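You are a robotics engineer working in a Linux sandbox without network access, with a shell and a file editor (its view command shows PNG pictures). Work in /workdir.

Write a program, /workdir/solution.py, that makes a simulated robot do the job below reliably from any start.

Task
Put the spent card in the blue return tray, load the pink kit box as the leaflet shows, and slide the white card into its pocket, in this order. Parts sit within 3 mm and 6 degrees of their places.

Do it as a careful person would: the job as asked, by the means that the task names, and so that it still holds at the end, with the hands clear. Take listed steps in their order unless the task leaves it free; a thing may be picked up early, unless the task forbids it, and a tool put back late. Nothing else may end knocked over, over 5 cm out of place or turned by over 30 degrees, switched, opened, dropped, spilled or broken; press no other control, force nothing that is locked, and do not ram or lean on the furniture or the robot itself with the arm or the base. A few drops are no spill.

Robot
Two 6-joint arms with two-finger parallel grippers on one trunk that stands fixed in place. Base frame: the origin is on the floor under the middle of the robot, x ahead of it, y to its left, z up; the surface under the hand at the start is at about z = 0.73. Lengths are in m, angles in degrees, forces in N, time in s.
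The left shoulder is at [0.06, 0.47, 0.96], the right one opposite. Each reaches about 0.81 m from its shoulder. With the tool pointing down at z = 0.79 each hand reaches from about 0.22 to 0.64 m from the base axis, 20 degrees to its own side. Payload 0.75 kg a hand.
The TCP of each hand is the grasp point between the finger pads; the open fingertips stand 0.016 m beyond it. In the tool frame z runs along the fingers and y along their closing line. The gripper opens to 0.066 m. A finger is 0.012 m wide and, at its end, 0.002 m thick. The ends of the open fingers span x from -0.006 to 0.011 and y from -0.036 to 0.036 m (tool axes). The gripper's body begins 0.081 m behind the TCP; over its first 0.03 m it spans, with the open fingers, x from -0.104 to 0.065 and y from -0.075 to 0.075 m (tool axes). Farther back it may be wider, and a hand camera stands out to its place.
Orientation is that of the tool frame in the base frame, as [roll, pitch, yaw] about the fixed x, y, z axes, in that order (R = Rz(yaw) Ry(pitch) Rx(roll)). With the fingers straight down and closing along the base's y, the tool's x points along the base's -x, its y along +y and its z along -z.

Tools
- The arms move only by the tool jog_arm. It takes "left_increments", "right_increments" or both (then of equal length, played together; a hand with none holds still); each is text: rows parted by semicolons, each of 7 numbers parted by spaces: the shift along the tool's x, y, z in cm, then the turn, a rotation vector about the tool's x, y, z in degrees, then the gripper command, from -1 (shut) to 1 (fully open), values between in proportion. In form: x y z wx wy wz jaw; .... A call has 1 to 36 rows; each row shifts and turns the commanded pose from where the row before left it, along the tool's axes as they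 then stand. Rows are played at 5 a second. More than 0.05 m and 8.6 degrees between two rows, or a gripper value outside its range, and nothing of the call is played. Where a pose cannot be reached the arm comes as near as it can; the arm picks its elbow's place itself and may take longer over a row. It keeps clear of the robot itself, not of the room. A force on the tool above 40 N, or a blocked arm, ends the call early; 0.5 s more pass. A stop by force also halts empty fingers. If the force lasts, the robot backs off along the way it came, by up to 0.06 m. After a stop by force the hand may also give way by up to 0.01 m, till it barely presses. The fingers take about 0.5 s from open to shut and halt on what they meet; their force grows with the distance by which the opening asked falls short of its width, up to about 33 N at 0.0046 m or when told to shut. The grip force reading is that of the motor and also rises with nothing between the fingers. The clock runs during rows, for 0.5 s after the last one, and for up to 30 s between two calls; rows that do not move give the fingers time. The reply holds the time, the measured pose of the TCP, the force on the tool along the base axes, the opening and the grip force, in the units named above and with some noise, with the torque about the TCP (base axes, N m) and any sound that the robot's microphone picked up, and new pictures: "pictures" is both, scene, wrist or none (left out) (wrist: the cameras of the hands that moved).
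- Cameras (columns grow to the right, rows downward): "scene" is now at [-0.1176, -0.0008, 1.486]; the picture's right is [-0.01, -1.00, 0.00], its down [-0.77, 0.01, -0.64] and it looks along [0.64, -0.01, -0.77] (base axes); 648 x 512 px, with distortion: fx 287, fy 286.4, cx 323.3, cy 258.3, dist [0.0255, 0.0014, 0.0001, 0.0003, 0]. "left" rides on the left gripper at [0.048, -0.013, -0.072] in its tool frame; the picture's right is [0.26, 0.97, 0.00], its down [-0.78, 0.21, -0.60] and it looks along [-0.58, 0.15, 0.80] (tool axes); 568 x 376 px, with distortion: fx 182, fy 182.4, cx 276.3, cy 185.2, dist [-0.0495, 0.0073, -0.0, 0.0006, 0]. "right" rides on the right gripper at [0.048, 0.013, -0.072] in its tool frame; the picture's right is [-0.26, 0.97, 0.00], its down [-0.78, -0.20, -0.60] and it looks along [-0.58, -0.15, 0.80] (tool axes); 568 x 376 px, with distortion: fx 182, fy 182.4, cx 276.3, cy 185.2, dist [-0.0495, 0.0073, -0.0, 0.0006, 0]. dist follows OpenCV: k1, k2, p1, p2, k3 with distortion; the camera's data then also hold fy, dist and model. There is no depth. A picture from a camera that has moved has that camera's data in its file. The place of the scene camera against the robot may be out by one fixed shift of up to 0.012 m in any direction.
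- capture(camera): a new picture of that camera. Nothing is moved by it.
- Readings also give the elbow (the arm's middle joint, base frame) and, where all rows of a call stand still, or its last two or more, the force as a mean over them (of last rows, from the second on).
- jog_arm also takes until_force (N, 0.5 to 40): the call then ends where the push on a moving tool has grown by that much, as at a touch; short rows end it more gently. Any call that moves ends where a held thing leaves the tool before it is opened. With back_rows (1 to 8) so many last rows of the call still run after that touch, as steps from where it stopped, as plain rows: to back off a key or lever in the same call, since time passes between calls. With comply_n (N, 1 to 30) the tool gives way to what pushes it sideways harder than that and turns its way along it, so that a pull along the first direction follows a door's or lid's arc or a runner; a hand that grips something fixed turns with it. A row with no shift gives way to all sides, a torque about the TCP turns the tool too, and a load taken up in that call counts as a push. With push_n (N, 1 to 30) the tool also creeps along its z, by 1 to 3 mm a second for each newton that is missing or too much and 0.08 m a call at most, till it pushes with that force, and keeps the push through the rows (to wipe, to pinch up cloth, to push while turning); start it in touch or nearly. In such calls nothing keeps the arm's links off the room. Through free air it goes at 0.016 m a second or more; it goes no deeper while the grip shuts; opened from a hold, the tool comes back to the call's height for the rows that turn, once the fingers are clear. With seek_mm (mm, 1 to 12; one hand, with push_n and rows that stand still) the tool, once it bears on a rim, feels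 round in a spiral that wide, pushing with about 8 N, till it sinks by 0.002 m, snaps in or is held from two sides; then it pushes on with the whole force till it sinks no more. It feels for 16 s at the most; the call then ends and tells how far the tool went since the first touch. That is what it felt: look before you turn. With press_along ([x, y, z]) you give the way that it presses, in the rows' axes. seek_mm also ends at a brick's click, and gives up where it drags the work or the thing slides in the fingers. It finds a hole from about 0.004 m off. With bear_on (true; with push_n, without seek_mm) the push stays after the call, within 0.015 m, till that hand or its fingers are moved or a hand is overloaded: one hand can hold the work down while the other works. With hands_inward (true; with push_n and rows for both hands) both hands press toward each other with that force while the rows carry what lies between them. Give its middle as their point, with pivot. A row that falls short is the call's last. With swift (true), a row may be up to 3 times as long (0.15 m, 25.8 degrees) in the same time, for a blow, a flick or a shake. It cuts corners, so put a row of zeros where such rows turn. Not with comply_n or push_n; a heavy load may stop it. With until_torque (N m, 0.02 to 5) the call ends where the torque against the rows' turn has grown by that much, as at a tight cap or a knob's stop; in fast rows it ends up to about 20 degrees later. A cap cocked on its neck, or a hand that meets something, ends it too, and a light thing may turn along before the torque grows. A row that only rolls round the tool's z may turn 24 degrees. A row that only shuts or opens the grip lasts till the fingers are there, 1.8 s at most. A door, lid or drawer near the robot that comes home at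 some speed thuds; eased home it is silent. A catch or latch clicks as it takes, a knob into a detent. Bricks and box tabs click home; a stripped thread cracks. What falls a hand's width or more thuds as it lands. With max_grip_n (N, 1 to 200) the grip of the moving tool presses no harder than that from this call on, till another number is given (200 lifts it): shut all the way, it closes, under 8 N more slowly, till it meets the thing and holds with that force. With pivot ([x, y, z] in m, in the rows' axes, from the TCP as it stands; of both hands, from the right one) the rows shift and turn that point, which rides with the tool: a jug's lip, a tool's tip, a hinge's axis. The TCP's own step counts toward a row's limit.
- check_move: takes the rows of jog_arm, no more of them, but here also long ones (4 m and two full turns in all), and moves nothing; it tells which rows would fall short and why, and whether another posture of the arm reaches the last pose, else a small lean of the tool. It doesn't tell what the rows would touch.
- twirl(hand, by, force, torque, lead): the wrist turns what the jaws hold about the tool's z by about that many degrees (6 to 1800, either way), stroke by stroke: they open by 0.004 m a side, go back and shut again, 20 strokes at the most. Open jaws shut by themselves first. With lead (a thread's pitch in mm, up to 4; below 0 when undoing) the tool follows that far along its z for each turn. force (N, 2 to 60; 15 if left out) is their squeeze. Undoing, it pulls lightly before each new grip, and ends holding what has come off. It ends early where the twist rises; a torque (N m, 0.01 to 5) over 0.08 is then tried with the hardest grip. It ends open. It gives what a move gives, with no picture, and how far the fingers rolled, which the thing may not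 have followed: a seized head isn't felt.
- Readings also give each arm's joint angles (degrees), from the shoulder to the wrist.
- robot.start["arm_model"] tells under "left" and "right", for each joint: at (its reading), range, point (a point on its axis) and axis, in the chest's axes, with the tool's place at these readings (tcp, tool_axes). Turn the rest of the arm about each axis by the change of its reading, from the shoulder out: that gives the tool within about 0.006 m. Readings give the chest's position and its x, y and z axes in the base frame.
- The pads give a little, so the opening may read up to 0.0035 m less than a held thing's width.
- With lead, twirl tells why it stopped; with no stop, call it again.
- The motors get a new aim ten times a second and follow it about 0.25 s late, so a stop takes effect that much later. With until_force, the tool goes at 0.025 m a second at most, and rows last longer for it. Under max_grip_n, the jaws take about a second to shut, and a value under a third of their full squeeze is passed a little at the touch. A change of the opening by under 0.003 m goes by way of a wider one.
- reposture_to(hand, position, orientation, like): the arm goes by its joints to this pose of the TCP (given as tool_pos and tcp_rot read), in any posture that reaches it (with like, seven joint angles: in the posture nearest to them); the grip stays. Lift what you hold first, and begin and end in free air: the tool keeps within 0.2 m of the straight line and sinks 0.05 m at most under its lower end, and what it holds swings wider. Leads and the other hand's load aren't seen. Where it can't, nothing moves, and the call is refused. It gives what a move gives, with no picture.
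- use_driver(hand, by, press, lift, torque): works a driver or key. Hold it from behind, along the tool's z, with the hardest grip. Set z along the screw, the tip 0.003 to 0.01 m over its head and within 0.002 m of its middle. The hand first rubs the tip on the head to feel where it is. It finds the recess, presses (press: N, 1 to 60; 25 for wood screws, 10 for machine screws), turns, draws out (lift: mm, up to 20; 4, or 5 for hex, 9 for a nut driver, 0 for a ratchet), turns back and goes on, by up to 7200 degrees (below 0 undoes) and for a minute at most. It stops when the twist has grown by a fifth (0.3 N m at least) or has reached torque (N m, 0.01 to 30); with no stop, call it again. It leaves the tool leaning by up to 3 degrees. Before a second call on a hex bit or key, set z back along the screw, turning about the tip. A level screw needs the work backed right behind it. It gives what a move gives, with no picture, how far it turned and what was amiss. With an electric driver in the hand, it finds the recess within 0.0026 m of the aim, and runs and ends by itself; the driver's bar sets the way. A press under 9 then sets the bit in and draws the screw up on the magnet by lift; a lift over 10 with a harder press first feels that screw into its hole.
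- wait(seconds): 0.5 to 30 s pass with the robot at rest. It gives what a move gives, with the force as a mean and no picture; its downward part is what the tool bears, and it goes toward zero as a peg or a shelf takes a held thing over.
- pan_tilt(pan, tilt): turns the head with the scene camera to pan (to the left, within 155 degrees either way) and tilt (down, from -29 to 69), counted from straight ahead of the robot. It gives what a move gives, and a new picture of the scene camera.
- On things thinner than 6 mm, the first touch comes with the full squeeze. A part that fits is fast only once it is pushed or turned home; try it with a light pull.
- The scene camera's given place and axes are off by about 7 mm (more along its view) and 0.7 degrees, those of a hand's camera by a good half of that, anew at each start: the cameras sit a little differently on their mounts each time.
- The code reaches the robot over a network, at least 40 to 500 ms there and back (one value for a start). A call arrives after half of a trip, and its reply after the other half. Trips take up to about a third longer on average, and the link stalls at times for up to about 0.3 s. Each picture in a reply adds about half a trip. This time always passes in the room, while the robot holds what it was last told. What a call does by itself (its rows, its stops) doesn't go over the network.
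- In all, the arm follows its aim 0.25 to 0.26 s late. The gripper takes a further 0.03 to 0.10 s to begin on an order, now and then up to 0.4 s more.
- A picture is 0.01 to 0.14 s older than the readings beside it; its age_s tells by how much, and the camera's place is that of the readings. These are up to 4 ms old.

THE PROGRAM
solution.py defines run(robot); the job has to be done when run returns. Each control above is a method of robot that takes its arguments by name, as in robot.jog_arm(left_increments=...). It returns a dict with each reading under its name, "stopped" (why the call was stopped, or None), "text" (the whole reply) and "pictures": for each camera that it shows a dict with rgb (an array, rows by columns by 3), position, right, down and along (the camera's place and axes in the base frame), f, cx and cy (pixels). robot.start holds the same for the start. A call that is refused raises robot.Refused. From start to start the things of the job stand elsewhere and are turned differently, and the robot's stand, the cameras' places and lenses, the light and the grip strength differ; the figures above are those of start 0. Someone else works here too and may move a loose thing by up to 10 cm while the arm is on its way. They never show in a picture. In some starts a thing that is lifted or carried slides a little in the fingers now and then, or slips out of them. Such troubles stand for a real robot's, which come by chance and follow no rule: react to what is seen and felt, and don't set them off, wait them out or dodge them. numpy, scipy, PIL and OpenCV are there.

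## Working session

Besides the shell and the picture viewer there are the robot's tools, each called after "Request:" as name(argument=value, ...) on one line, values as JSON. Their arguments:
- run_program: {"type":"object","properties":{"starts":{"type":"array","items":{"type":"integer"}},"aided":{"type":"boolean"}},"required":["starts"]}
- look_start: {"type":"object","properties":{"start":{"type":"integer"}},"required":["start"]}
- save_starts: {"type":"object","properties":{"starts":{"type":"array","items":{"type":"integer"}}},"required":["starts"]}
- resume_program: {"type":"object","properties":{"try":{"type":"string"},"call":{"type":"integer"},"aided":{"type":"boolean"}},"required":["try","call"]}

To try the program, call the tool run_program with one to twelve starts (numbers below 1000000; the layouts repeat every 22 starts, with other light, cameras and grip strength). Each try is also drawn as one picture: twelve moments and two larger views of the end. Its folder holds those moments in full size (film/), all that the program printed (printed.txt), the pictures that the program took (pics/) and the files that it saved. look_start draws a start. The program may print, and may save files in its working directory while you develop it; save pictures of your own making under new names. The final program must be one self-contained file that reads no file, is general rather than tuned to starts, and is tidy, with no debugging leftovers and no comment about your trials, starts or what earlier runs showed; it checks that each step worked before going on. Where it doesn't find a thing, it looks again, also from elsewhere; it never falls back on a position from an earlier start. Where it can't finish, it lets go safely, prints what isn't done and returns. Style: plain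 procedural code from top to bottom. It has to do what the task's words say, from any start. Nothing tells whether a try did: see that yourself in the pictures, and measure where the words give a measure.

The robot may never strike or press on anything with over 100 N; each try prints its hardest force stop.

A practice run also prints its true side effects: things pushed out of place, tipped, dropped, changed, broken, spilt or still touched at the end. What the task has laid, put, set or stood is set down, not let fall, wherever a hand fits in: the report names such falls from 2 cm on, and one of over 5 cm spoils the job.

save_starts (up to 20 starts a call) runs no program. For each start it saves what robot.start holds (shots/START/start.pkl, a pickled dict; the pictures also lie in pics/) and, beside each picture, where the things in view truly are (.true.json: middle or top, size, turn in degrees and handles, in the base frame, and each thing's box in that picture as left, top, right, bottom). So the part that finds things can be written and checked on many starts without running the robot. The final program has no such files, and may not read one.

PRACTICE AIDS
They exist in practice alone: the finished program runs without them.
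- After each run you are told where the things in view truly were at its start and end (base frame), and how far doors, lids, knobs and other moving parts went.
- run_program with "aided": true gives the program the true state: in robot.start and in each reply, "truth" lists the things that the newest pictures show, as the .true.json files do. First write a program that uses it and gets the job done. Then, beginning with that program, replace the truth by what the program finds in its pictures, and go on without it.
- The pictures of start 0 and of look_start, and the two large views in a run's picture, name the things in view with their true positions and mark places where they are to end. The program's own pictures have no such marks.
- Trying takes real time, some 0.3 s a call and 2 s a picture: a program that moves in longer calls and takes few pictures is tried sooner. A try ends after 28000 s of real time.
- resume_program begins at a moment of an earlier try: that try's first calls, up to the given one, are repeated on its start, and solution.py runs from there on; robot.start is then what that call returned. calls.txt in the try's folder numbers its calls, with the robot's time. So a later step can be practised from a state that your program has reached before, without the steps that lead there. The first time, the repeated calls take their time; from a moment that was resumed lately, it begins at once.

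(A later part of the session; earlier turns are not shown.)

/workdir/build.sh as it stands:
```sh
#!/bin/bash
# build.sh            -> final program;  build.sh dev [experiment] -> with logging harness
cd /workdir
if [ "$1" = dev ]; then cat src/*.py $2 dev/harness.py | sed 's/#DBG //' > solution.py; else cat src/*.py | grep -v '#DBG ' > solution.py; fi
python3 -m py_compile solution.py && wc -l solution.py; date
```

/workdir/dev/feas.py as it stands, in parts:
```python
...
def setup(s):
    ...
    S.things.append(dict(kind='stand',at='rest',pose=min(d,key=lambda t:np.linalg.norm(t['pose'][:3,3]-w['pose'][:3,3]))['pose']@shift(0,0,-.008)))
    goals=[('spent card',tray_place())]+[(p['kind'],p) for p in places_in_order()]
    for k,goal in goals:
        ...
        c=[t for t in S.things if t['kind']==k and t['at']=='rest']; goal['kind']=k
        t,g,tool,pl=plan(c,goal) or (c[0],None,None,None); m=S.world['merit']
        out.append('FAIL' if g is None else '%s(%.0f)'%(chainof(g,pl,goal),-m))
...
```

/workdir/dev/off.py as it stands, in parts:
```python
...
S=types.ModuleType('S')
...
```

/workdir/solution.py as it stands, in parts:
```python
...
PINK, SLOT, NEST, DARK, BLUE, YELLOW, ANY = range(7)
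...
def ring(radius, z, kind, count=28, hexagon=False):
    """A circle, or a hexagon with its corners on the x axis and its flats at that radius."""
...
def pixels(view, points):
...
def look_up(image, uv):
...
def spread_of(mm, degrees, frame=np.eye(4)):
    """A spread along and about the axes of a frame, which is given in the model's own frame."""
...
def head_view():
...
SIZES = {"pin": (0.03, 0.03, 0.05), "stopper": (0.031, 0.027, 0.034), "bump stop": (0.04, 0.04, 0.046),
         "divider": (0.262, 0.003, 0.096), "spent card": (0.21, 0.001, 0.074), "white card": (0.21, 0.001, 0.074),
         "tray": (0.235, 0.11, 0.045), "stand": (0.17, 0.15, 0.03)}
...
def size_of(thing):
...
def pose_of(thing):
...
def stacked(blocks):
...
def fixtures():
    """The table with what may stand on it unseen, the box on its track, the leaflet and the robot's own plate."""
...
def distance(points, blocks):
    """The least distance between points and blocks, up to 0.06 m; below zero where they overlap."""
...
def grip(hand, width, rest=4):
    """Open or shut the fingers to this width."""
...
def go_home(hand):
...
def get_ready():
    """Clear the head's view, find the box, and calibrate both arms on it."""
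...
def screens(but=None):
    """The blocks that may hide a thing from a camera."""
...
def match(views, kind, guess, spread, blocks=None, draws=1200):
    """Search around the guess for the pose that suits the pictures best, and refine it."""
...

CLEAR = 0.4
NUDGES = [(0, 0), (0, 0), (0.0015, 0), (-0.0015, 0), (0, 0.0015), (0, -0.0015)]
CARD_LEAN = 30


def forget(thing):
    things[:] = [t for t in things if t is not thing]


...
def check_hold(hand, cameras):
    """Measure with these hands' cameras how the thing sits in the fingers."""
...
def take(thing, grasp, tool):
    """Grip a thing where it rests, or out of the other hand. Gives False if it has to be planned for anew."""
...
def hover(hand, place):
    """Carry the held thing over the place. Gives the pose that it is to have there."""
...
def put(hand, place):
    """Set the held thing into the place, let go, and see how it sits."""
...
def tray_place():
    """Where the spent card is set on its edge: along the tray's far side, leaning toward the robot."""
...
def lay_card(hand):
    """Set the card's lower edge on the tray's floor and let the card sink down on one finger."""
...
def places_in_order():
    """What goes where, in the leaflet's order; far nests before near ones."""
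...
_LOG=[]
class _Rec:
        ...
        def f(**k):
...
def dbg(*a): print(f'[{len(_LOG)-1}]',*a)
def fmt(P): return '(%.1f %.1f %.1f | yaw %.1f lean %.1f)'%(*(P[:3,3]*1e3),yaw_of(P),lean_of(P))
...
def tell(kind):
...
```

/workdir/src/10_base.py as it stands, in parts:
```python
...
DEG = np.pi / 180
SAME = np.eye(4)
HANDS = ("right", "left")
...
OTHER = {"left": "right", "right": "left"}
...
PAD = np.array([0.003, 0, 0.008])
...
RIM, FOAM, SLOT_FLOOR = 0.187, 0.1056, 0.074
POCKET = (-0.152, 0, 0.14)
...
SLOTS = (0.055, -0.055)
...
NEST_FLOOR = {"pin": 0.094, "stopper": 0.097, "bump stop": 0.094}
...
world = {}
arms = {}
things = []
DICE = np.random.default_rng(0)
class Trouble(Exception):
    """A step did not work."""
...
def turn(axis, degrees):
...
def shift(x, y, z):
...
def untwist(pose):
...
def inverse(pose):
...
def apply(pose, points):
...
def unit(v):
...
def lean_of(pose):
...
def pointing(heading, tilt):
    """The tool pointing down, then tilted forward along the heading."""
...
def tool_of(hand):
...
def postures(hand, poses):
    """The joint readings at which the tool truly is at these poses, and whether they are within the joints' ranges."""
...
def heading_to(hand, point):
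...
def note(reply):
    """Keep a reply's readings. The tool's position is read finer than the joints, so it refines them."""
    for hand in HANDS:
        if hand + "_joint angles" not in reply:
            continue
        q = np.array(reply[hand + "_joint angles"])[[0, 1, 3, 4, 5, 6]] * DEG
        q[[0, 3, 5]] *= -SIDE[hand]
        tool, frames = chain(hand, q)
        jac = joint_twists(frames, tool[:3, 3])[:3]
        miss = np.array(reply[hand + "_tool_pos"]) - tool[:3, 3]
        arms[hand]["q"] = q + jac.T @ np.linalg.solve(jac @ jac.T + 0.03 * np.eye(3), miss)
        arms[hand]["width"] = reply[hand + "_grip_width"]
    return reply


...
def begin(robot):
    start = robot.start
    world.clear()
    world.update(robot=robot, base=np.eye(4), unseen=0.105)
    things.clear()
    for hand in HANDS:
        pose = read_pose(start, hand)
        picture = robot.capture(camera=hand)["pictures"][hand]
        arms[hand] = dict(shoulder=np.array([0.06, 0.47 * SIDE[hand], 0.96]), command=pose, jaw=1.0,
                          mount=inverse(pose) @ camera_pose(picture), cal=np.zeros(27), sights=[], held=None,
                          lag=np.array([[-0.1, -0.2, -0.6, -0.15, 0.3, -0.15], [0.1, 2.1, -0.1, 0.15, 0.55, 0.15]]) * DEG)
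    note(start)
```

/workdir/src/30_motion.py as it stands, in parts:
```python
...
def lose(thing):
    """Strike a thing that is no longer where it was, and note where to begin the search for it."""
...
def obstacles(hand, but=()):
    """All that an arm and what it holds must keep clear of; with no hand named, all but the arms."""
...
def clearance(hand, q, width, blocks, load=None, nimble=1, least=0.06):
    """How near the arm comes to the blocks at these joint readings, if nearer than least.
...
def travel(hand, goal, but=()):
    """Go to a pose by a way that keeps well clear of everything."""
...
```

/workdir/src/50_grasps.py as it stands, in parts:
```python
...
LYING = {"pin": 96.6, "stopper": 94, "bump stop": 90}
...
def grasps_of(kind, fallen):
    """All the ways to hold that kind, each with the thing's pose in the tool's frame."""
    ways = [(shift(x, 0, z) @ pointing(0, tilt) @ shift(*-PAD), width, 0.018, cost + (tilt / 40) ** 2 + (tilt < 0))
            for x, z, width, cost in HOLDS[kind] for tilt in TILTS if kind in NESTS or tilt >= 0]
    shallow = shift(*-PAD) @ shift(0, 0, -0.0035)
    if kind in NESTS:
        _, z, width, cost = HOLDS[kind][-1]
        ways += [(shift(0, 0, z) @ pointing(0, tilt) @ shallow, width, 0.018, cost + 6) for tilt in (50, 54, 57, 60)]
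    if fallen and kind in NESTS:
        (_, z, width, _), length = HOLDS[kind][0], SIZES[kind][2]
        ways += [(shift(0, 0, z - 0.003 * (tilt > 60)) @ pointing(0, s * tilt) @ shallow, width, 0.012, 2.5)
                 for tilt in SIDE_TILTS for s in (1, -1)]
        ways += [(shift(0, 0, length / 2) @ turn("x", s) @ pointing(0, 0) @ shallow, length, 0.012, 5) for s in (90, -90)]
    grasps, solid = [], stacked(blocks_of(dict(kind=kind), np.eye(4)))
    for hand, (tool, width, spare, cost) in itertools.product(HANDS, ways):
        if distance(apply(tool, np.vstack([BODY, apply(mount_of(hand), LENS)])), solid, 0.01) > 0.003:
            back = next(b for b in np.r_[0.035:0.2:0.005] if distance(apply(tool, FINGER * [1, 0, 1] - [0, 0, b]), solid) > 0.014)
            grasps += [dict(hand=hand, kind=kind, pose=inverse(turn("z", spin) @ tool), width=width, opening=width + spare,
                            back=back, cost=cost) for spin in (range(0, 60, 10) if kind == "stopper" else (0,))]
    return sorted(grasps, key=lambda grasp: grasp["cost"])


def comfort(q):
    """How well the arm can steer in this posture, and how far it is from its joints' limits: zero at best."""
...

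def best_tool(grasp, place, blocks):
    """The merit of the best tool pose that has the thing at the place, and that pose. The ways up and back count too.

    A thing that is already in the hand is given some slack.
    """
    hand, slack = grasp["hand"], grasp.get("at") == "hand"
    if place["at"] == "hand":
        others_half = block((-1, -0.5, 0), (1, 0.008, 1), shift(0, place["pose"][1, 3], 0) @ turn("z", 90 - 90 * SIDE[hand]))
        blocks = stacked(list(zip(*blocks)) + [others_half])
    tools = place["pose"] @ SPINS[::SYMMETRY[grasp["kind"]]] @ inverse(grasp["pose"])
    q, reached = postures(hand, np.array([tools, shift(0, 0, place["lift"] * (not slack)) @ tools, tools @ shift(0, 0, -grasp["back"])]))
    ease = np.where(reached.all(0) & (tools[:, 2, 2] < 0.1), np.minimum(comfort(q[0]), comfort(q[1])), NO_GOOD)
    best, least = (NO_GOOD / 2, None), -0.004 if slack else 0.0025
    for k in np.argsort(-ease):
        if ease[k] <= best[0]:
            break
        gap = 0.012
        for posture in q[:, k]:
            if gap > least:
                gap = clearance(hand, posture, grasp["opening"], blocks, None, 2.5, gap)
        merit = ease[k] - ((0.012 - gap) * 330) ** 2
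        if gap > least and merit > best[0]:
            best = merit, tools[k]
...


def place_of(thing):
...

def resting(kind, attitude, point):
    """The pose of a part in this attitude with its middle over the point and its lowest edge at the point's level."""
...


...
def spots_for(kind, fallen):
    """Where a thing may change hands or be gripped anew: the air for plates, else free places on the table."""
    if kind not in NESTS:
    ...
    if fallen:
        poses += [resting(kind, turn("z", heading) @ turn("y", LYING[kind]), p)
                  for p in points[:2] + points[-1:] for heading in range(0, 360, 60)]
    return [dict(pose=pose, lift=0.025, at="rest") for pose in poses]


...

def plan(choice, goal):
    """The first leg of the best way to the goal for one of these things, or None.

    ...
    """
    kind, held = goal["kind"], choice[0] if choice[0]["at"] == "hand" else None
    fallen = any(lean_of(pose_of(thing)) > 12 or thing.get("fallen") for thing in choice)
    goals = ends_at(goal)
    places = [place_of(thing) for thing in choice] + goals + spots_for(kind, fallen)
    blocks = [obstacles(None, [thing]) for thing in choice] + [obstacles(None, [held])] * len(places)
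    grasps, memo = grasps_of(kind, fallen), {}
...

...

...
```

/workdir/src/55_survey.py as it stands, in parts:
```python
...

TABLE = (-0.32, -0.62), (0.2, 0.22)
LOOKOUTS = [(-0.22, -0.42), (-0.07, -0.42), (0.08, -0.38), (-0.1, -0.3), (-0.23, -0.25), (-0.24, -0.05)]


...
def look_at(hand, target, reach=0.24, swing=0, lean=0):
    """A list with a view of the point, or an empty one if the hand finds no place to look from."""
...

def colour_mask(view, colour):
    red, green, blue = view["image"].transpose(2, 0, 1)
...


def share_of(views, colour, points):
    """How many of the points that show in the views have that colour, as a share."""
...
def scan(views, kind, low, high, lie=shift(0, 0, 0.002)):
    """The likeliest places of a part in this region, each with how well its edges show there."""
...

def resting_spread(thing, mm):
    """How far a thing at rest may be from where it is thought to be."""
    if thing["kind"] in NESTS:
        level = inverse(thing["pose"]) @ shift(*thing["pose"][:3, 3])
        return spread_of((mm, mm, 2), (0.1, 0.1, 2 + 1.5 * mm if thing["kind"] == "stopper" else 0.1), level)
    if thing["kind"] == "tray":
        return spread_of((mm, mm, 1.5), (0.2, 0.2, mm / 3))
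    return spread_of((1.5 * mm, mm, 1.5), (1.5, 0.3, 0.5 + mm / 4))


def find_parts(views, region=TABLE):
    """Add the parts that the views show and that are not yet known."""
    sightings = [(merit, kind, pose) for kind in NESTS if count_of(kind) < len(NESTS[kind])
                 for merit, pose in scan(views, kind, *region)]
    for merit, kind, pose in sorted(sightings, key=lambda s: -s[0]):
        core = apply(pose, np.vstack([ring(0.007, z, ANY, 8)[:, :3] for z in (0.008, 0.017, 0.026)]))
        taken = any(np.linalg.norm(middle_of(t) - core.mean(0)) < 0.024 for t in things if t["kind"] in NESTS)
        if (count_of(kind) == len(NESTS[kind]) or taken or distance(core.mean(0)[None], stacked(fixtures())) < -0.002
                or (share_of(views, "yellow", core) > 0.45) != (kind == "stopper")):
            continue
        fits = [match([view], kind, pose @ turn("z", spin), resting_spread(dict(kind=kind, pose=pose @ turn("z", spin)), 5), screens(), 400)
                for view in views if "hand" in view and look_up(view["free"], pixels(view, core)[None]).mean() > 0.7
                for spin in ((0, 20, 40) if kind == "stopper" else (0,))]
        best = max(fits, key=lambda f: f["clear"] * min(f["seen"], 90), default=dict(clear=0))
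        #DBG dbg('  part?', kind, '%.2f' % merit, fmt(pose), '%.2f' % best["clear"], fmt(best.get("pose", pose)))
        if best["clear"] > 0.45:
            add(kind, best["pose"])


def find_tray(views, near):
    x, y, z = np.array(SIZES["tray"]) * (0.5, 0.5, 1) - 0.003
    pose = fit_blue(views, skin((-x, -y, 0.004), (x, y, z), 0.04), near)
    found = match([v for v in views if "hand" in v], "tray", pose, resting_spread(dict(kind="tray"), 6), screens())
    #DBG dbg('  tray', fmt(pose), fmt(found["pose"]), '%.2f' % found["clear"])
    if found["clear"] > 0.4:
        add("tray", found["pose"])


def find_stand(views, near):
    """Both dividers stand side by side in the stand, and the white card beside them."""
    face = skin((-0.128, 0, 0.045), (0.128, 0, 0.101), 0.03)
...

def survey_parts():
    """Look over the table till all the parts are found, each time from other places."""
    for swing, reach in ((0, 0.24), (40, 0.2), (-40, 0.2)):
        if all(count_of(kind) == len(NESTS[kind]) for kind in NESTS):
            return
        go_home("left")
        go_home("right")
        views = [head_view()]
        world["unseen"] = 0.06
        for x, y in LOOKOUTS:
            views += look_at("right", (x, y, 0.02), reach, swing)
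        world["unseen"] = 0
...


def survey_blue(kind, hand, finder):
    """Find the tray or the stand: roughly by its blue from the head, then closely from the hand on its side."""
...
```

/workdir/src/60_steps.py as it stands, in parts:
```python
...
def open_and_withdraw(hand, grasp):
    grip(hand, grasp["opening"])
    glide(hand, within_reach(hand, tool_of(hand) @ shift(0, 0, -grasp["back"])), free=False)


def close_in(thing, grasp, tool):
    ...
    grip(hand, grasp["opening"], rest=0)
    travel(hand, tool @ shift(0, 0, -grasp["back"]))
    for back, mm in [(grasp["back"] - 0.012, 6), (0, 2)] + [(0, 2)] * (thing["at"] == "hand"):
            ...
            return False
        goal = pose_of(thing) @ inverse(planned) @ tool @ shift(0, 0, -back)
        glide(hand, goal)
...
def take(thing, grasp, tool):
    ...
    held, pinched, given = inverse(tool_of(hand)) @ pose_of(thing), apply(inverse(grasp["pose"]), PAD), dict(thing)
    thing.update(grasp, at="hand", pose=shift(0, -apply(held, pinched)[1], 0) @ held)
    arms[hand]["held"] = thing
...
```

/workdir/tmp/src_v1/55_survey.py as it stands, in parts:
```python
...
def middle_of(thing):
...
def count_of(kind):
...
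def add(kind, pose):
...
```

```bash
cd /workdir && python3 - <<'EOF'
import re
p='src/55_survey.py'; s=open(p).read()
s=s.replace('''TABLE = (-0.32, -0.62), (0.2, 0.22)
LOOKOUTS = [(-0.22, -0.42), (-0.07, -0.42), (0.08, -0.38), (-0.1, -0.3), (-0.23, -0.25), (-0.24, -0.05)]
''','''CLEAR = 0.4
PARTS_SIDE = (-0.32, -0.62), (0.2, 0.22)
LEVELS = [(0.002, (-0.3, -0.6), (0.2, 0.6)), (FOAM, (-0.135, -0.175), (0.135, 0.175))]
LOOKOUTS = [(-0.22, -0.42, 0.02), (-0.07, -0.42, 0.02), (0.08, -0.38, 0.02), (-0.1, -0.3, 0.02), (-0.23, -0.25, 0.02),
            (-0.24, -0.05, 0.02)]
MORE_LOOKOUTS = [(-0.07, -0.09, FOAM), (0.05, -0.08, FOAM), (-0.07, 0.09, FOAM), (0.05, 0.08, FOAM), (-0.24, 0.1, 0.02),
                 (-0.22, 0.3, 0.02), (0.05, 0.27, 0.02)]
''')
s=s.replace('''def colour_mask(view, colour):''','''def look_round(points, reach, swing):
    """The head's view with the arms out of the way, and views of these points by the hand on their side."""
    views = []
    for hand in HANDS:
        go_home(hand)
    views.append(head_view())
    for point in points:
        go_home(OTHER[hand_for(point)])
        views += look_at(hand_for(point), point, reach, swing)
    return views


def hand_for(point):
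    return "left" if point[1] > 0 else "right"


def colour_mask(view, colour):''')
a=s.index('def resting_spread'); b=s.index('def find_tray')
s=s[:a]+'''def resting_spread(thing, mm):
    """How far a thing at rest may be from where it is thought to be."""
    if thing["kind"] == "tray":
        return spread_of((mm, mm, 1.5), (0.2, 0.2, mm / 3))
    if thing["kind"] not in NESTS:
        return spread_of((mm, mm, 1.5), (1.5, 0.3, 0.5 + mm / 4))
    spin = 2 + 1.5 * mm if thing["kind"] == "stopper" else 0.1
    if lean_of(thing["pose"]) < 3:
        return spread_of((mm, mm, 2), (0.1, 0.1, spin))
    return spread_of(0.7 * mm, (1 + mm, 1 + mm, spin), shift(0, 0, size_of(thing)[2] / 2))


def locate(thing, views, spread):
    """Measure where a thing is. Tells whether it was there."""
    found = match(views, thing["kind"], pose_of(thing), spread, screens(thing))
    #DBG dbg('  locate', thing["kind"], fmt(found["pose"]), 'moved', untwist(inverse(pose_of(thing)) @ found["pose"]) * [1e3, 1e3, 1e3, 57, 57, 57], found["seen"], '%.2f %.2f' % (found["share"], found["clear"]), world['res'][:2], 'w %.1f' % (arms[thing['hand']]['width'] * 1e3) if thing['at'] == 'hand' else '')
    if found["clear"] > CLEAR:
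        thing["pose"] = inverse(tool_of(thing["hand"])) @ found["pose"] if thing["at"] == "hand" else found["pose"]
    return found["clear"] > CLEAR


def may_be_there(views, kind, pose):
    """Whether a part in this pose would be clear of all that is known, and has the right colour."""
    core = apply(pose, np.vstack([ring(0.007, z, ANY, 8)[:, :3] for z in (0.008, 0.017, 0.026)]))
    taken = any(np.linalg.norm(middle_of(t) - core.mean(0)) < 0.024 for t in things if t["kind"] in NESTS)
    return (not taken and distance(core.mean(0)[None], stacked(fixtures())) > -0.002
            and (share_of(views, "yellow", core) > 0.45) == (kind == "stopper"))


def find_parts(views):
    """Add the standing parts that the views show and that are not yet known."""
    sightings = [(merit, kind, pose) for kind in NESTS if count_of(kind) < len(NESTS[kind])
                 for merit, pose in scan(views, kind, *PARTS_SIDE)]
    for merit, kind, pose in sorted(sightings, key=lambda s: -s[0]):
        if count_of(kind) == len(NESTS[kind]) or not may_be_there(views, kind, pose):
            continue
        core, spread = apply(pose, ring(0.007, 0.017, ANY, 8)[:, :3]), resting_spread(dict(kind=kind, pose=pose), 5)
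        fits = [match([view], kind, pose @ turn("z", spin), spread, screens(), 400)
                for view in views if "hand" in view and look_up(view["free"], pixels(view, core)[None]).mean() > 0.7
                for spin in ((0, 20, 40) if kind == "stopper" else (0,))]
        best = max(fits, key=lambda f: f["clear"] * min(f["seen"], 90), default=dict(clear=0))
        #DBG dbg('  part?', kind, '%.2f' % merit, fmt(pose), '%.2f' % best["clear"], fmt(best.get("pose", pose)))
        if best["clear"] > 0.45:
            add(kind, best["pose"])


def fallen_fits(views, kind, near, radius, count):
    """The best fits of a part that stands or lies anyhow within this radius of a point."""
    attitudes = [SAME, turn("x", 180)] + [lying(kind, heading) for heading in range(0, 360, 15)]
    sightings, fits = [], []
    for (level, low, high), attitude in itertools.product(LEVELS, attitudes):
        low, high = np.maximum(low, near[:2] - radius), np.minimum(high, near[:2] + radius)
        if (low < high).all():
            sightings += scan(views, kind, low, high, resting(kind, attitude, np.array([0, 0, level])))
    for merit, pose in sorted(sightings, key=lambda s: -s[0]):
        middle = apply(pose, (0, 0, SIZES[kind][2] / 2))
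        tried = sum(np.linalg.norm(f["middle"] - middle) < 0.02 for f in fits)
        if len(fits) < count and tried < 4 and may_be_there(views, kind, pose):
            close = [view for view in views if "hand" in view]
            found = match(close, kind, pose, resting_spread(dict(kind=kind, pose=pose), 5), screens(), 600)
            fits.append(dict(found, middle=middle))
            #DBG dbg('  fallen?', kind, '%.2f' % merit, fmt(pose), '%.2f' % found["clear"], found["seen"], fmt(found["pose"]))
    return sorted(fits, key=lambda f: -f["clear"])


def search_part(kind):
    """Look for a part that was moved or has fallen: first near where it was lost, then everywhere."""
    near = world.get("lost at", np.zeros(3))
    for radius, swing in ((0.16, 0), (0.8, 30), (0.8, -30)):
        points = sorted(LOOKOUTS + MORE_LOOKOUTS, key=lambda p: np.linalg.norm(p[:2] - near[:2]))
        points = [p for k, p in enumerate(points) if k < 3 or np.linalg.norm(p[:2] - near[:2]) < radius]
        world["unseen"], seen = 0.06, []
        views = look_round(sorted(points, key=hand_for), 0.24, swing)
        world["unseen"] = 0
        for found in fallen_fits(views, kind, near, radius, 16):
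            middle = found["middle"]
            if found["clear"] < 0.3 or len(seen) == 3 or any(np.linalg.norm(middle - other) < 0.03 for other in seen):
                continue
            seen.append(middle)
            go_home(OTHER[hand_for(middle)])
            world["unseen"] = 0.06
            close = [view for aside in (-35, 35) for view in look_at(hand_for(middle), middle, 0.17, aside)]
            world["unseen"] = 0
            for best in fallen_fits(close, kind, middle, 0.02, 5)[:1]:
                if best["clear"] > 0.45:
                    return add(kind, best["pose"])
    raise Trouble(f"a {kind} is nowhere to be seen")


'''+s[b:]
a=s.index('def survey_parts'); b=s.index('def survey_blue')
s=s[:a]+'''def survey_parts():
    """Look over the table for the parts, a second time from other places if need be."""
    for swing, reach in ((0, 0.24), (40, 0.2)):
        if any(count_of(kind) < len(NESTS[kind]) for kind in NESTS):
            world["unseen"] = 0.06
            views = look_round(LOOKOUTS, reach, swing)
            world["unseen"] = 0
            find_parts(views)


'''+s[b:]
s=s.replace('''        go_home("left")
        go_home("right")
        views = [head_view()]
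        near = blue_patch''','''        views = look_round([], 0, 0)
        near = blue_patch''')
s=s.replace('''    views = []
    for hand in HANDS:
        go_home(hand)
    views.append(head_view())
''','''    for hand in HANDS:
        go_home(hand)
    views = [head_view()]
''')
s=s.rstrip('\n')+'''
    if not count_of(kind):
        raise Trouble(f"the {kind} is nowhere to be seen")


'''
open(p,'w').write(s)

p='src/50_grasps.py'; s=open(p).read()
s=s.replace('''def resting(kind''','''def lying(kind, heading):
    return turn("z", heading) @ turn("y", LYING[kind]) @ turn("z", 30)


def resting(kind''')
s=s.replace('''resting(kind, turn("z", heading) @ turn("y", LYING[kind]), p)
                  for p''','''resting(kind, lying(kind, heading), p) for p''')
s=s.replace('''def plan(choice, goal):''','''def plan(choice, goal, fallen):''')
s=s.replace('''    fallen = any(lean_of(pose_of(thing)) > 12 or thing.get("fallen") for thing in choice)
''','')
s=s.replace('''    """All the ways to hold that kind, each with the thing's pose in the tool's frame."""''','''    """All the ways to hold that kind, each with the thing's pose in the tool's frame. After a setback, others get a turn."""''')
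s=s.replace('''back=back, cost=cost) for spin''','''back=back, cost=cost + DICE.random() * world["setbacks"])
                       for spin''')
s=s.rstrip('\n')+'\n\n\n'
open(p,'w').write(s)
p='src/10_base.py'; s=open(p).read()
s=s.replace('unseen=0.105)','unseen=0.105, setbacks=0)')
open(p,'w').write(s)
EOF
cat > src/70_run.py <<'EOF'


# ---------------------------------------------------------------- the job

def goals_in_order():
    """What goes where, in the leaflet's order; far nests before near ones."""
    goals = [dict(kind="spent card")]
    goals += [dict(kind=kind, pose=shift(x, y, NEST_FLOOR[kind]), lift=FOAM - NEST_FLOOR[kind] + 0.012)
              for kind in NESTS for x, y in NESTS[kind]]
    goals += [dict(kind="divider", pose=shift(0, y, SLOT_FLOOR), lift=0.124) for y in SLOTS[::-1]]
    goals.append(dict(kind="white card", pose=shift(*POCKET) @ turn("y", -3) @ turn("z", 90), lift=0.06))
    return [dict(goal, at="goal", thing=None) for goal in goals]


def find_missing(goal):
    for kind in NESTS:
        while count_of(kind) < len(NESTS[kind]):
            search_part(kind)
            #DBG tell(kind)
    if goal["kind"] == "spent card":
        survey_blue("tray", "right", find_tray)
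        goal.update(tray_place())


def advance(goal):
    """Do the next step toward a goal: take a thing, pass it on, or put it down."""
    find_missing(goal)
    kind = goal["kind"]
    choice = [t for t in things if t["kind"] == kind and t["at"] == "hand"]
    choice = choice or [t for t in things if t["kind"] == kind and t["at"] == "rest"]
    if not choice:
        raise Trouble(f"the {kind} is lost")
    fallen = any(lean_of(pose_of(thing)) > 12 for thing in choice)
    leg = plan(choice, goal, fallen) or (not fallen and plan(choice, goal, True))
    if not leg:
        raise Trouble(f"no hand can bring the {kind} to its place")
    thing, grasp, tool, place = leg
    #DBG dbg('PLAN', kind, fmt(pose_of(thing)), '%.1f' % world['merit'], grasp['hand'], 'carry' if grasp is thing else 'take', apply(inverse(grasp['pose']), PAD) * 1e3, fmt(tool), '->', place['at'], fmt(place['pose']))
    if grasp is not thing:
        take(thing, grasp, tool)
    elif place["at"] == "hand":
        hover(thing["hand"], place, tool)
        check_hold(thing["hand"])
    elif kind == "spent card":
        lay_card(thing["hand"], tool, goal)
    else:
        put(thing["hand"], place, tool, goal)
    #DBG if goal["thing"]: tell(kind)


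def take_stock():
    """After a setback, see whether the hands still hold what they held."""
    world["unseen"] = 0
    for hand in HANDS:
        held = arms[hand]["held"]
        if held is not None:
            grip(hand, 0, rest=2)
            try:
                check_hold(hand)
            except Trouble:
                if arms[hand]["width"] < 0.0008:
                    lose(held)


def achieve(goal):
    world["setbacks"] = 0
    for _ in range(24):
        try:
            advance(goal)
        except Trouble as trouble:
            print(f"Setback: {trouble}.")
            #DBG dbg('SETBACK', _LOG[-1].get('t')); tell(goal["kind"])
            world["setbacks"] += 1
            take_stock()
        if goal["thing"] is not None:
            return
        if world["setbacks"] == 6:
            break
    raise Trouble(f"giving up on the {goal['kind']}")


def run(robot):
    goals = goals_in_order()
    begin(robot)
    add("spent card", shift(*POCKET) @ turn("z", 90))
    get_ready()
    survey_blue("stand", "left", find_stand)
    survey_blue("tray", "right", find_tray)
    survey_parts()
    #DBG [dbg(t['kind'], fmt(t['pose'])) for t in things]
    for goal in goals:
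        achieve(goal)
    for hand in HANDS:
        go_home(hand)
    print("Done.")
EOF
sed -i 's/S.world.update(base=c\[.base.\],head=c\[.head.\],unseen=0)/S.world.update(base=c["base"],head=c["head"],unseen=0,setbacks=0)/' dev/off.py
python3 - <<'EOF'
p='/workdir/dev/feas.py'; s=open(p).read()
s=s.replace("goals=[('spent card',tray_place())]+[(p['kind'],p) for p in places_in_order()]","goals=[(p['kind'],p) for p in goals_in_order()]; goals[0][1].update(tray_place())")
s=s.replace("plan(c,goal) or","plan(c,goal,False) or")
open(p,'w').write(s)
EOF
./build.sh dev && export OPENBLAS_NUM_THREADS=1 && python3 dev/feas.py 0 19; python3 -m pyflakes solution.py 2>&1 | head
```

```text
1856 solution.py
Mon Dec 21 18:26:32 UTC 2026
0 [0.57 0.  ] R0^59@60(2) R0^27>L39^34(13) R0^27>L24^27(9) R0^27>L0^27(9) R53^21(7) R46^22(6) R-16^21(5) R32^23s6(6) R8^23(4) L16^66@110>R24^80@95(24) L16^66@95s8(9) L0^59@60(2) 5s
19 [0.62 0.  ] R8^59@80(4) R0^27>L46^42s6(29) R0^27>L32^27(11) R32^27>L-16^27(17) FAIL R46^22(5) R32^27s4(17) R32^41(10) R16^23(6) L24^66@95>R32^66@75s16(24) L32^66@75s16(13) FAIL 8s
python3.13: No module named pyflakes
```

```bash
cd /workdir && export OPENBLAS_NUM_THREADS=1 && cat > dev/f19.py <<'EOF'
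from feas import *
B=setup(19); print(B)
goals=goals_in_order()
for g in goals[1:4]:
    [t for t in S.things if t['kind']=='pin' and t['at']=='rest'][0].update(at='goal',pose=g['pose'])
goal=goals[4]; blocks=obstacles(None)
for hand in HANDS[:1]:
  hd=heading_to(hand,goal['pose'][:3,3]); H=turn('z',hd)
  for lean,short in ((0,.004),(7,.004),(14,.005),(20,.006)):
    for z,sh in ((.027,0),(.027,.0035),(.03,.0035)):
      row=[]
      for wt in (54,58,62,66,70):
        tool=goal['pose']@shift(0,0,short)@H@turn('y',-lean)@shift(0,0,z)@pointing(0,wt-lean)@shift(*-PAD)@shift(0,0,-sh)
        q,ok=postures(hand,tool)
        row.append('%d: sh%.1f el%.0f wr%.0f gap%.0f c%.0f'%(wt,q[1]/DEG,q[2]/DEG,q[4]/DEG,1e3*clearance(hand,q,.042,blocks,None,2.5) if not np.isnan(q).any() else -9,comfort(q)))
      print(lean,z,sh,' | '.join(row))
EOF
python3 dev/f19.py
```

```text
[0.62 0.   0.73]
0 0.027 0 54: shnan elnan wrnan gap-9 cnan | 58: shnan elnan wrnan gap-9 cnan | 62: sh74.5 el20 wr23 gap7 c-23 | 66: sh70.8 el30 wr13 gap-1 c-17 | 70: sh69.6 el35 wr5 gap-8 c-21
0 0.027 0.0035 54: shnan elnan wrnan gap-9 cnan | 58: shnan elnan wrnan gap-9 cnan | 62: sh71.6 el26 wr21 gap8 c-15 | 66: sh69.0 el34 wr11 gap1 c-14 | 70: sh68.1 el38 wr4 gap-7 c-20
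0 0.03 0.0035 54: shnan elnan wrnan gap-9 cnan | 58: shnan elnan wrnan gap-9 cnan | 62: sh71.3 el26 wr21 gap11 c-14 | 66: sh68.7 el34 wr12 gap4 c-13 | 70: sh67.7 el38 wr4 gap-4 c-19
7 0.027 0 54: shnan elnan wrnan gap-9 cnan | 58: shnan elnan wrnan gap-9 cnan | 62: sh71.6 el26 wr20 gap7 c-15 | 66: sh69.2 el34 wr11 gap-1 c-15 | 70: sh68.2 el38 wr4 gap-9 c-20
7 0.027 0.0035 54: shnan elnan wrnan gap-9 cnan | 58: sh75.2 el16 wr31 gap16 c-26 | 62: sh69.5 el30 wr18 gap8 c-11 | 66: sh67.6 el37 wr10 gap0 c-13 | 70: sh66.8 el41 wr2 gap-7 c-19
7 0.03 0.0035 54: shnan elnan wrnan gap-9 cnan | 58: sh74.4 el17 wr30 gap17 c-23 | 62: sh69.0 el31 wr19 gap11 c-10 | 66: sh67.1 el37 wr10 gap3 c-12 | 70: sh66.4 el41 wr3 gap-4 c-19
14 0.027 0 54: shnan elnan wrnan gap-9 cnan | 58: sh74.8 el17 wr30 gap15 c-24 | 62: sh69.5 el30 wr18 gap7 c-11 | 66: sh67.7 el37 wr10 gap-1 c-13 | 70: sh66.9 el41 wr2 gap-8 c-19
14 0.027 0.0035 54: shnan elnan wrnan gap-9 cnan | 58: sh71.2 el24 wr27 gap17 c-13 | 62: sh67.7 el34 wr17 gap9 c-9 | 66: sh66.2 el39 wr9 gap1 c-12 | 70: sh65.7 el43 wr1 gap-7 c-19
14 0.03 0.0035 54: shnan elnan wrnan gap-9 cnan | 58: sh70.4 el25 wr26 gap17 c-11 | 62: sh67.1 el34 wr17 gap12 c-8 | 66: sh65.6 el40 wr9 gap4 c-12 | 70: sh65.1 el44 wr1 gap-4 c-19
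20 0.027 0 54: shnan elnan wrnan gap-9 cnan | 58: sh71.6 el24 wr27 gap15 c-14 | 62: sh68.1 el33 wr17 gap7 c-9 | 66: sh66.5 el39 wr9 gap-1 c-13 | 70: sh66.0 el43 wr1 gap-8 c-19
20 0.027 0.0035 54: shnan elnan wrnan gap-9 cnan | 58: sh69.2 el28 wr25 gap16 c-8 | 62: sh66.5 el36 wr15 gap9 c-8 | 66: sh65.2 el41 wr8 gap1 c-12 | 70: sh64.7 el45 wr0 gap-7 c-19
20 0.03 0.0035 54: shnan elnan wrnan gap-9 cnan | 58: sh68.4 el29 wr24 gap16 c-7 | 62: sh65.8 el37 wr15 gap12 c-7 | 66: sh64.5 el42 wr7 gap4 c-12 | 70: sh64.1 el46 wr0 gap-4 c-19
```

```bash
cd /workdir && export OPENBLAS_NUM_THREADS=1 && python3 - <<'EOF'
p='src/50_grasps.py'; s=open(p).read()
s=s.replace('''def best_tool(''','''def drawn_back(tools, way):
    """Tool poses drawn back by so much, partly along the fingers and partly upward."""
    direction = unit((tools[..., 2, :3] - [0, 0, 1]) * [1, 0, 1])
    out = tools.copy()
    out[..., :3, 3] += way * (tools[..., :3, :3] @ direction[..., None])[..., 0]
    return out


def best_tool(''')
s=s.replace('tools @ shift(0, 0, -grasp["back"])]))','drawn_back(tools, grasp["back"])]))')
s=s.replace("for tilt in (50, 54, 57, 60)]","for tilt in (50, 53, 55, 57, 60)]")
open(p,'w').write(s)
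p='src/60_steps.py'; s=open(p).read()
s=s.replace('tool_of(hand) @ shift(0, 0, -grasp["back"])','drawn_back(tool_of(hand), grasp["back"])')
s=s.replace('travel(hand, tool @ shift(0, 0, -grasp["back"]))','travel(hand, drawn_back(tool, grasp["back"]))')
s=s.replace('goal = pose_of(thing) @ inverse(planned) @ tool @ shift(0, 0, -back)','goal = drawn_back(pose_of(thing) @ inverse(planned) @ tool, back)')
open(p,'w').write(s)
EOF
cat > dev/f19b.py <<'EOF'
from feas import *
for s in range(22):
    B=setup(s); w=[t for t in S.things if t['kind']=='white card'][0]; print(s,B[:2],fmt(w['pose']),[fmt(t['pose']) for t in S.things if t['kind']=='divider'])
B=setup(19); w=[t for t in S.things if t['kind']=='white card'][0]
d=[t for t in S.things if t['kind']=='divider']
S.things.append(dict(kind='stand',at='rest',pose=min(d,key=lambda t:np.linalg.norm(t['pose'][:3,3]-w['pose'][:3,3]))['pose']@shift(0,0,-.008)))
for t in d: t['pose']=shift(0,0,FOAM)
blocks=obstacles(None,[w])
for x in (.095,.08,.0,-.095):
  for roll in (0,5,10):
    row=[]
    for tl in (0,30,46,53,59,65,72,80):
        P=w['pose']@turn('z',180*(w['pose'][0,0]<0))
        tool=P@turn('x',-roll)@shift(-x,0,.065)@pointing(0,tl)@shift(*-PAD); q,ok=postures('left',tool)
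        row.append('%d: %s gap%.0f c%.0f'%(tl,'ok' if ok else 'NO',1e3*clearance('left',q,.019,blocks,None,2.5) if not np.isnan(q).any() else -9,comfort(q)))
    print(x,roll,' | '.join(row))
EOF
python3 dev/f19b.py;  python3 dev/feas.py 19
```

```text
0 [0.57 0.  ] (-96.0 329.0 8.0 | yaw -4.0 lean 0.0) ['(-88.0 429.0 8.0 | yaw -4.0 lean 0.0)', '(-92.0 379.0 8.0 | yaw -4.0 lean 0.0)']
1 [0.52 0.05] (42.0 341.0 8.0 | yaw -15.0 lean 0.0) ['(68.0 438.0 8.0 | yaw -15.0 lean 0.0)', '(55.0 390.0 8.0 | yaw -15.0 lean 0.0)']
2 [ 0.57 -0.05] (11.0 328.0 8.0 | yaw 2.0 lean 0.0) ['(8.0 428.0 8.0 | yaw 2.0 lean 0.0)', '(9.0 378.0 8.0 | yaw 2.0 lean 0.0)']
3 [0.52 0.05] (78.0 285.0 8.0 | yaw -3.0 lean 0.0) ['(83.0 385.0 8.0 | yaw -3.0 lean 0.0)', '(80.0 335.0 8.0 | yaw -3.0 lean 0.0)']
4 [0.57 0.  ] (1.0 335.0 8.0 | yaw -10.0 lean 0.0) ['(18.0 435.0 8.0 | yaw -10.0 lean 0.0)', '(10.0 385.0 8.0 | yaw -10.0 lean 0.0)']
5 [0.57 0.05] (-83.0 325.0 8.0 | yaw 28.0 lean 0.0) ['(-130.0 414.0 8.0 | yaw 28.0 lean 0.0)', '(-107.0 370.0 8.0 | yaw 28.0 lean 0.0)']
6 [ 0.52 -0.05] (18.0 288.0 8.0 | yaw -27.0 lean 0.0) ['(64.0 378.0 8.0 | yaw -27.0 lean 0.0)', '(41.0 333.0 8.0 | yaw -27.0 lean 0.0)']
7 [0.52 0.05] (-128.0 309.0 8.0 | yaw -29.0 lean 0.0) ['(-79.0 396.0 8.0 | yaw -29.0 lean 0.0)', '(-103.0 353.0 8.0 | yaw -29.0 lean 0.0)']
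8 [ 0.52 -0.05] (15.0 305.0 8.0 | yaw 22.0 lean 0.0) ['(-22.0 399.0 8.0 | yaw 22.0 lean 0.0)', '(-4.0 352.0 8.0 | yaw 22.0 lean 0.0)']
9 [0.52 0.05] (-54.0 301.0 8.0 | yaw 24.0 lean 0.0) ['(-95.0 393.0 8.0 | yaw 24.0 lean 0.0)', '(-74.0 347.0 8.0 | yaw 24.0 lean 0.0)']
10 [0.52 0.  ] (30.0 337.0 8.0 | yaw 12.0 lean 0.0) ['(9.0 436.0 8.0 | yaw 12.0 lean 0.0)', '(19.0 387.0 8.0 | yaw 12.0 lean 0.0)']
11 [0.52 0.05] (-106.0 309.0 8.0 | yaw 1.0 lean 0.0) ['(-109.0 410.0 8.0 | yaw 1.0 lean 0.0)', '(-108.0 360.0 8.0 | yaw 1.0 lean 0.0)']
12 [0.57 0.  ] (-101.0 318.0 8.0 | yaw 7.0 lean 0.0) ['(-114.0 417.0 8.0 | yaw 7.0 lean 0.0)', '(-108.0 368.0 8.0 | yaw 7.0 lean 0.0)']
13 [0.57 0.  ] (-12.0 347.0 8.0 | yaw -26.0 lean 0.0) ['(33.0 437.0 8.0 | yaw -26.0 lean 0.0)', '(11.0 392.0 8.0 | yaw -26.0 lean 0.0)']
14 [0.57 0.  ] (-103.0 327.0 8.0 | yaw 12.0 lean 0.0) ['(-123.0 425.0 8.0 | yaw 12.0 lean 0.0)', '(-113.0 376.0 8.0 | yaw 12.0 lean 0.0)']
15 [0.57 0.  ] (1.0 346.0 8.0 | yaw 15.0 lean 0.0) ['(-26.0 443.0 8.0 | yaw 15.0 lean 0.0)', '(-13.0 395.0 8.0 | yaw 15.0 lean 0.0)']
16 [0.52 0.1 ] (79.0 308.0 8.0 | yaw 27.0 lean 0.0) ['(33.0 398.0 8.0 | yaw 27.0 lean 0.0)', '(56.0 353.0 8.0 | yaw 27.0 lean 0.0)']
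17 [0.57 0.  ] (-74.0 279.0 8.0 | yaw -17.0 lean 0.0) ['(-45.0 376.0 8.0 | yaw -17.0 lean 0.0)', '(-59.0 328.0 8.0 | yaw -17.0 lean 0.0)']
18 [0.62 0.05] (-10.0 336.0 8.0 | yaw 30.0 lean 0.0) ['(-60.0 423.0 8.0 | yaw 30.0 lean 0.0)', '(-35.0 380.0 8.0 | yaw 30.0 lean 0.0)']
19 [0.62 0.  ] (15.0 256.0 8.0 | yaw 5.0 lean 0.0) ['(6.0 356.0 8.0 | yaw 5.0 lean 0.0)', '(10.0 307.0 8.0 | yaw 5.0 lean 0.0)']
20 [0.52 0.05] (-2.0 338.0 8.0 | yaw 1.0 lean 0.0) ['(-4.0 439.0 8.0 | yaw 1.0 lean 0.0)', '(-3.0 389.0 8.0 | yaw 1.0 lean 0.0)']
21 [0.57 0.  ] (-22.0 308.0 8.0 | yaw -33.0 lean 0.0) ['(33.0 392.0 8.0 | yaw -33.0 lean 0.0)', '(6.0 350.0 8.0 | yaw -33.0 lean 0.0)']
0.095 0 0: ok gap-12 c-0 | 30: ok gap-10 c-0 | 46: ok gap-8 c-2 | 53: ok gap-7 c-3 | 59: ok gap-7 c-4 | 65: ok gap-6 c-5 | 72: ok gap1 c-6 | 80: ok gap-2 c-7
0.095 5 0: ok gap-8 c-0 | 30: ok gap-11 c-1 | 46: ok gap-10 c-4 | 53: ok gap-8 c-4 | 59: ok gap-7 c-6 | 65: ok gap-5 c-6 | 72: ok gap2 c-7 | 80: NO gap-1 c-8
0.095 10 0: ok gap2 c-0 | 30: ok gap-5 c-3 | 46: ok gap-6 c-6 | 53: ok gap-6 c-6 | 59: ok gap-6 c-7 | 65: NO gap-4 c-8 | 72: NO gap3 c-8 | 80: NO gap2 c-8
0.08 0 0: ok gap-12 c-0 | 30: ok gap-12 c-0 | 46: ok gap-10 c-2 | 53: ok gap-9 c-3 | 59: ok gap-8 c-4 | 65: ok gap-8 c-5 | 72: ok gap-8 c-6 | 80: ok gap-8 c-7
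0.08 5 0: ok gap-8 c-0 | 30: ok gap-12 c-1 | 46: ok gap-11 c-4 | 53: ok gap-10 c-4 | 59: ok gap-9 c-5 | 65: ok gap-9 c-6 | 72: ok gap-9 c-7 | 80: ok gap-7 c-8
0.08 10 0: ok gap3 c-0 | 30: ok gap-4 c-3 | 46: ok gap-8 c-6 | 53: ok gap-9 c-6 | 59: ok gap-10 c-7 | 65: ok gap-10 c-7 | 72: NO gap-9 c-8 | 80: NO gap-6 c-8
0.0 0 0: NO gap-9 cnan | 30: ok gap-10 c-0 | 46: ok gap-12 c-1 | 53: ok gap-12 c-2 | 59: ok gap-12 c-3 | 65: ok gap-12 c-5 | 72: ok gap-16 c-6 | 80: ok gap-17 c-7
0.0 5 0: NO gap-9 cnan | 30: ok gap-9 c-0 | 46: ok gap-12 c-3 | 53: ok gap-12 c-4 | 59: ok gap-12 c-4 | 65: ok gap-12 c-6 | 72: ok gap-12 c-7 | 80: ok gap-11 c-7
0.0 10 0: ok gap10 c-3 | 30: ok gap3 c-0 | 46: ok gap-1 c-6 | 53: ok gap-4 c-6 | 59: ok gap-5 c-6 | 65: ok gap-7 c-7 | 72: ok gap-10 c-8 | 80: NO gap-12 c-8
-0.095 0 0: NO gap-9 cnan | 30: NO gap-9 cnan | 46: ok gap-12 c-0 | 53: ok gap-12 c-1 | 59: ok gap-12 c-2 | 65: ok gap-11 c-3 | 72: ok gap-11 c-4 | 80: ok gap-10 c-6
-0.095 5 0: NO gap-9 cnan | 30: ok gap-1 c-6 | 46: ok gap-4 c-1 | 53: ok gap-5 c-3 | 59: ok gap-7 c-4 | 65: ok gap-8 c-4 | 72: ok gap-9 c-5 | 80: ok gap-11 c-7
-0.095 10 0: NO gap-9 cnan | 30: ok gap12 c-1 | 46: ok gap7 c-2 | 53: ok gap5 c-5 | 59: ok gap3 c-6 | 65: ok gap1 c-5 | 72: ok gap-2 c-6 | 80: ok gap-5 c-7
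19 [0.62 0.  ] R8^59@80(4) R0^27>L46^42s6(29) R0^27>L32^27(11) R32^27>L-16^27(17) R57^29s4l(41) R46^22(5) R32^27s4(17) R32^41(10) R16^23(6) L24^66@95>R32^66@75s16(24) L32^66@75s16(13) FAIL 8s
```

```bash
cd /workdir && export OPENBLAS_NUM_THREADS=1 && python3 - <<'EOF'
p='src/50_grasps.py'; s=open(p).read()
s=s.replace('''    ways = [(shift(x, 0, z) @ pointing(0, tilt) @ shift(*-PAD), width, 0.018, cost''','''    spare = 0.042 if fallen and kind not in NESTS else 0.018
    ways = [(shift(x, 0, z) @ pointing(0, tilt) @ shift(*-PAD), width, spare, cost''')
s=s.replace('''    places = [place_of(thing) for thing in choice] + goals + spots_for(kind, fallen)
''','''    # Where the hand does not fit over a plate, the closing fingers may lean it over in its slot.
    leans = (0, 13, -13) if fallen and kind not in NESTS and not held else (0,)
    places = [dict(place_of(thing), pose=pose_of(thing) @ turn("x", lean)) for lean in leans for thing in choice]
    choice, places = choice * len(leans), places + goals + spots_for(kind, fallen)
''')
open(p,'w').write(s)
p='src/60_steps.py'; s=open(p).read()
s=s.replace('''    thing.update(grasp, at="hand"''','''    if thing["kind"] not in NESTS:
        held = held @ turn("x", np.arctan(held[1, 2] / held[1, 1]) / DEG)
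    thing.update(grasp, at="hand"''')
open(p,'w').write(s)
p='dev/feas.py'; s=open(p).read()
s=s.replace("plan(c,goal,False) or","plan(c,goal,False) or plan(c,goal,True) or")
open(p,'w').write(s)
EOF
time python3 dev/feas.py; ./build.sh dev
```

```text
0 [0.57 0.  ] R0^59@60(2) R0^27>L39^34(13) R0^27>L24^27(9) R0^27>L0^27(9) R53^21(7) R46^22(6) R-16^21(5) R32^23s6(6) R8^23(4) L16^66@110>R24^80@95(24) L16^66@95s8(9) L0^59@60(2) 5s
1 [0.52 0.05] R0^59@80(3) L46^27(6) R0^27>L0^27(9) R0^27>L0^27(9) R53^21(7) R32^22(5) R24^21s4(7) R32^23s6(6) R0^23(3) L24^80@95(11) L16^66@0(0) L0^59@0(0) 6s
2 [ 0.57 -0.05] R0^59@30(2) R0^27>L39^34s6(21) R46^27(4) R-32^34s6(11) R39^21(5) R24^21(4) R8^22(2) R16^23s6(4) R0^23(2) L16^66@110>R24^80@95(22) L32^80@95s8(17) L0^59@95(3) 5s
3 [0.52 0.05] R0^59@80(3) R0^27>L24^27(10) R0^27>L0^27(9) R0^27>L0^27(9) L32^22(3) R32^22(5) R-32^22(7) R24^23s6(5) R0^23(2) L24^80@95(12) L16^66@0(0) L0^59@0(0) 7s
4 [0.57 0.  ] R0^59@60(3) R0^27>L39^34(14) R0^27>L24^27(10) R-16^27>L0^27(12) R53^21(7) L32^22(3) R-16^21(6) R24^23s6(5) R8^23(3) L16^66@110>R24^80@95(22) L16^66@95s8(7) L0^59@60(2) 7s
5 [0.57 0.05] R8^59@80(5) L32^27(1) R0^27>L16^27(9) R0^27>L0^27(9) L39^21(5) R46^22(6) R32^27s4(14) R32^41(8) R16^23s6(5) L39^80@95s16(19) L16^66@55(3) L0^59@0(0) 8s
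6 [ 0.52 -0.05] R0^59@0(1) R53^27(6) R32^27(4) R24^34(5) R-32^22(5) R16^22(2) R0^22(1) R0^23(2) R0^23(2) L16^66@110>R24^80@95(22) L24^66@75s8(10) L0^59@60(2) 3s
7 [0.52 0.05] R0^59@80(3) R0^27>L16^27(9) R0^27>L16^27(9) R0^27>L0^27(10) L39^21(6) R32^22(5) R-32^22(7) R24^23s6(5) R0^23(2) L46^80@0(12) L16^66@0(1) L0^59@0(0) 6s
8 [ 0.52 -0.05] R0^59@0(1) L39^34(4) R39^27(5) R24^34(5) R-32^22(5) R16^22(2) R0^22(1) R0^23(2) R-32^41(16) L24^66@95>R24^80@95(23) L39^66@0(5) L8^59@30(2) 5s
9 [0.52 0.05] R0^59@80(3) R0^27>L16^27(9) R0^27>L16^27(9) R39^27>L0^27(12) R53^21(6) R32^22(4) R24^21s4(6) R24^23s6(5) R0^23(2) L46^80@0(11) L16^66@0(1) L0^59@0(0) 7s
10 [0.52 0.  ] R0^59@30(2) R0^27>L24^27(9) R46^27(6) R0^27>L0^27(9) R39^21(6) R24^21(4) R8^22(1) R16^23s6(3) R0^23(3) L16^66@110>R24^80@95(22) L16^66@55(3) L0^59@30(1) 5s
11 [0.52 0.05] R0^59@80(3) R0^27>L24^27(9) R0^27>L0^27(10) R39^27>L0^27(12) R53^21(7) R32^22(6) L32^22(8) R24^23s6(5) R0^23(2) L46^80@0(16) L8^66@30(1) L0^59@0(0) 8s
12 [0.57 0.  ] R0^59@60(2) R0^27>L39^34(13) R0^27>L24^27(10) R-32^27>L0^27(13) R53^21(6) L39^21(5) R-16^21(5) R24^23s6(5) R8^23(3) L16^66@110>R24^80@95(23) L16^66@95s8(9) L0^59@60(2) 6s
13 [0.57 0.  ] R8^65@30(13) L39^34(4) R0^27>L24^27(9) R-16^27>L0^27(12) R53^21(6) R32^22(6) R-16^21(5) R24^23s6(5) R8^23(3) L24^66@95>R24^80@95(22) L39^66@0(7) L0^59@60(2) 5s
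14 [0.57 0.  ] R0^59@60(3) L39^34(4) L32^27(1) R0^27>L0^27(9) R53^21(7) R39^21(6) R-16^21(5) R24^23s6(5) R8^23(5) L16^66@110>R24^80@95(23) L39^66@0(6) L0^59@60(2) 4s
15 [0.57 0.  ] R0^59@60(3) R0^27>L39^34(13) R-16^27>L24^27(11) R39^27>L0^27(12) R53^21(7) R32^22(5) R-16^21(5) R24^23s6(7) R8^23(4) L16^66@110>R24^80@95(22) L39^66@0(5) L0^59@60(2) 6s
16 [0.52 0.1 ] R8^59@95(5) L32^27(2) R0^27>L16^27(9) R0^27>L0^27(9) L24^21(2) R46^22(7) R0^22>L0^22(10) R32^41(10) R-16^23s6(6) L32^66@0(2) L8^66@0(0) L0^59@0(0) 6s
17 [0.57 0.  ] R0^59@60(3) R0^27>L39^34(13) R0^27>L24^27(9) R0^27>L0^27(9) R53^21(6) R32^22(5) R46^22(9) R24^23s6(5) R24^23s6(5) L16^66@110>R24^80@95(23) L16^66@95s8(8) L0^59@60(2) 5s
18 [0.62 0.05] R16^59@95(7) R16^27>L46^34s6(17) R0^27>L39^27(10) R24^27>L0^27(10) L53^21(12) R0^22>L32^21(12) R32^22>L-16^22(16) R46^41s6(23) R24^41(11) L46^80@95s16(30) L39^66@0(3) L0^59@60(2) 9s
19 [0.62 0.  ] R8^59@80(4) R0^27>L46^42s6(29) R0^27>L32^27(11) R32^27>L-16^27(17) R57^29s4l(41) R46^22(5) R32^27s4(17) R32^41(10) R16^23(6) L24^66@95>R32^66@75s16(24) L32^66@75s16(13) L16^59@30(2) 9s
20 [0.52 0.05] R0^59@80(3) R0^27>L32^27(11) R0^27>L0^27(9) R0^27>L0^27(9) R53^21(7) R32^22(6) R-32^22(7) R24^23s6(5) R0^23(4) L24^80@95(16) L16^66@0(0) L0^59@0(0) 7s
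21 [0.57 0.  ] R0^59@60(3) L39^34(5) R0^27>L24^27(9) R0^27>L0^27(9) R53^21(6) R32^22(5) R-16^21(5) R24^23s6(6) R8^23(4) L24^66@95>R24^80@95(22) L39^66@0(5) L0^59@60(2) 5s
1870 solution.py
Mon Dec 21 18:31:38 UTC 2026
real	2m14.486s
user	2m14.383s
sys	0m0.080s
```

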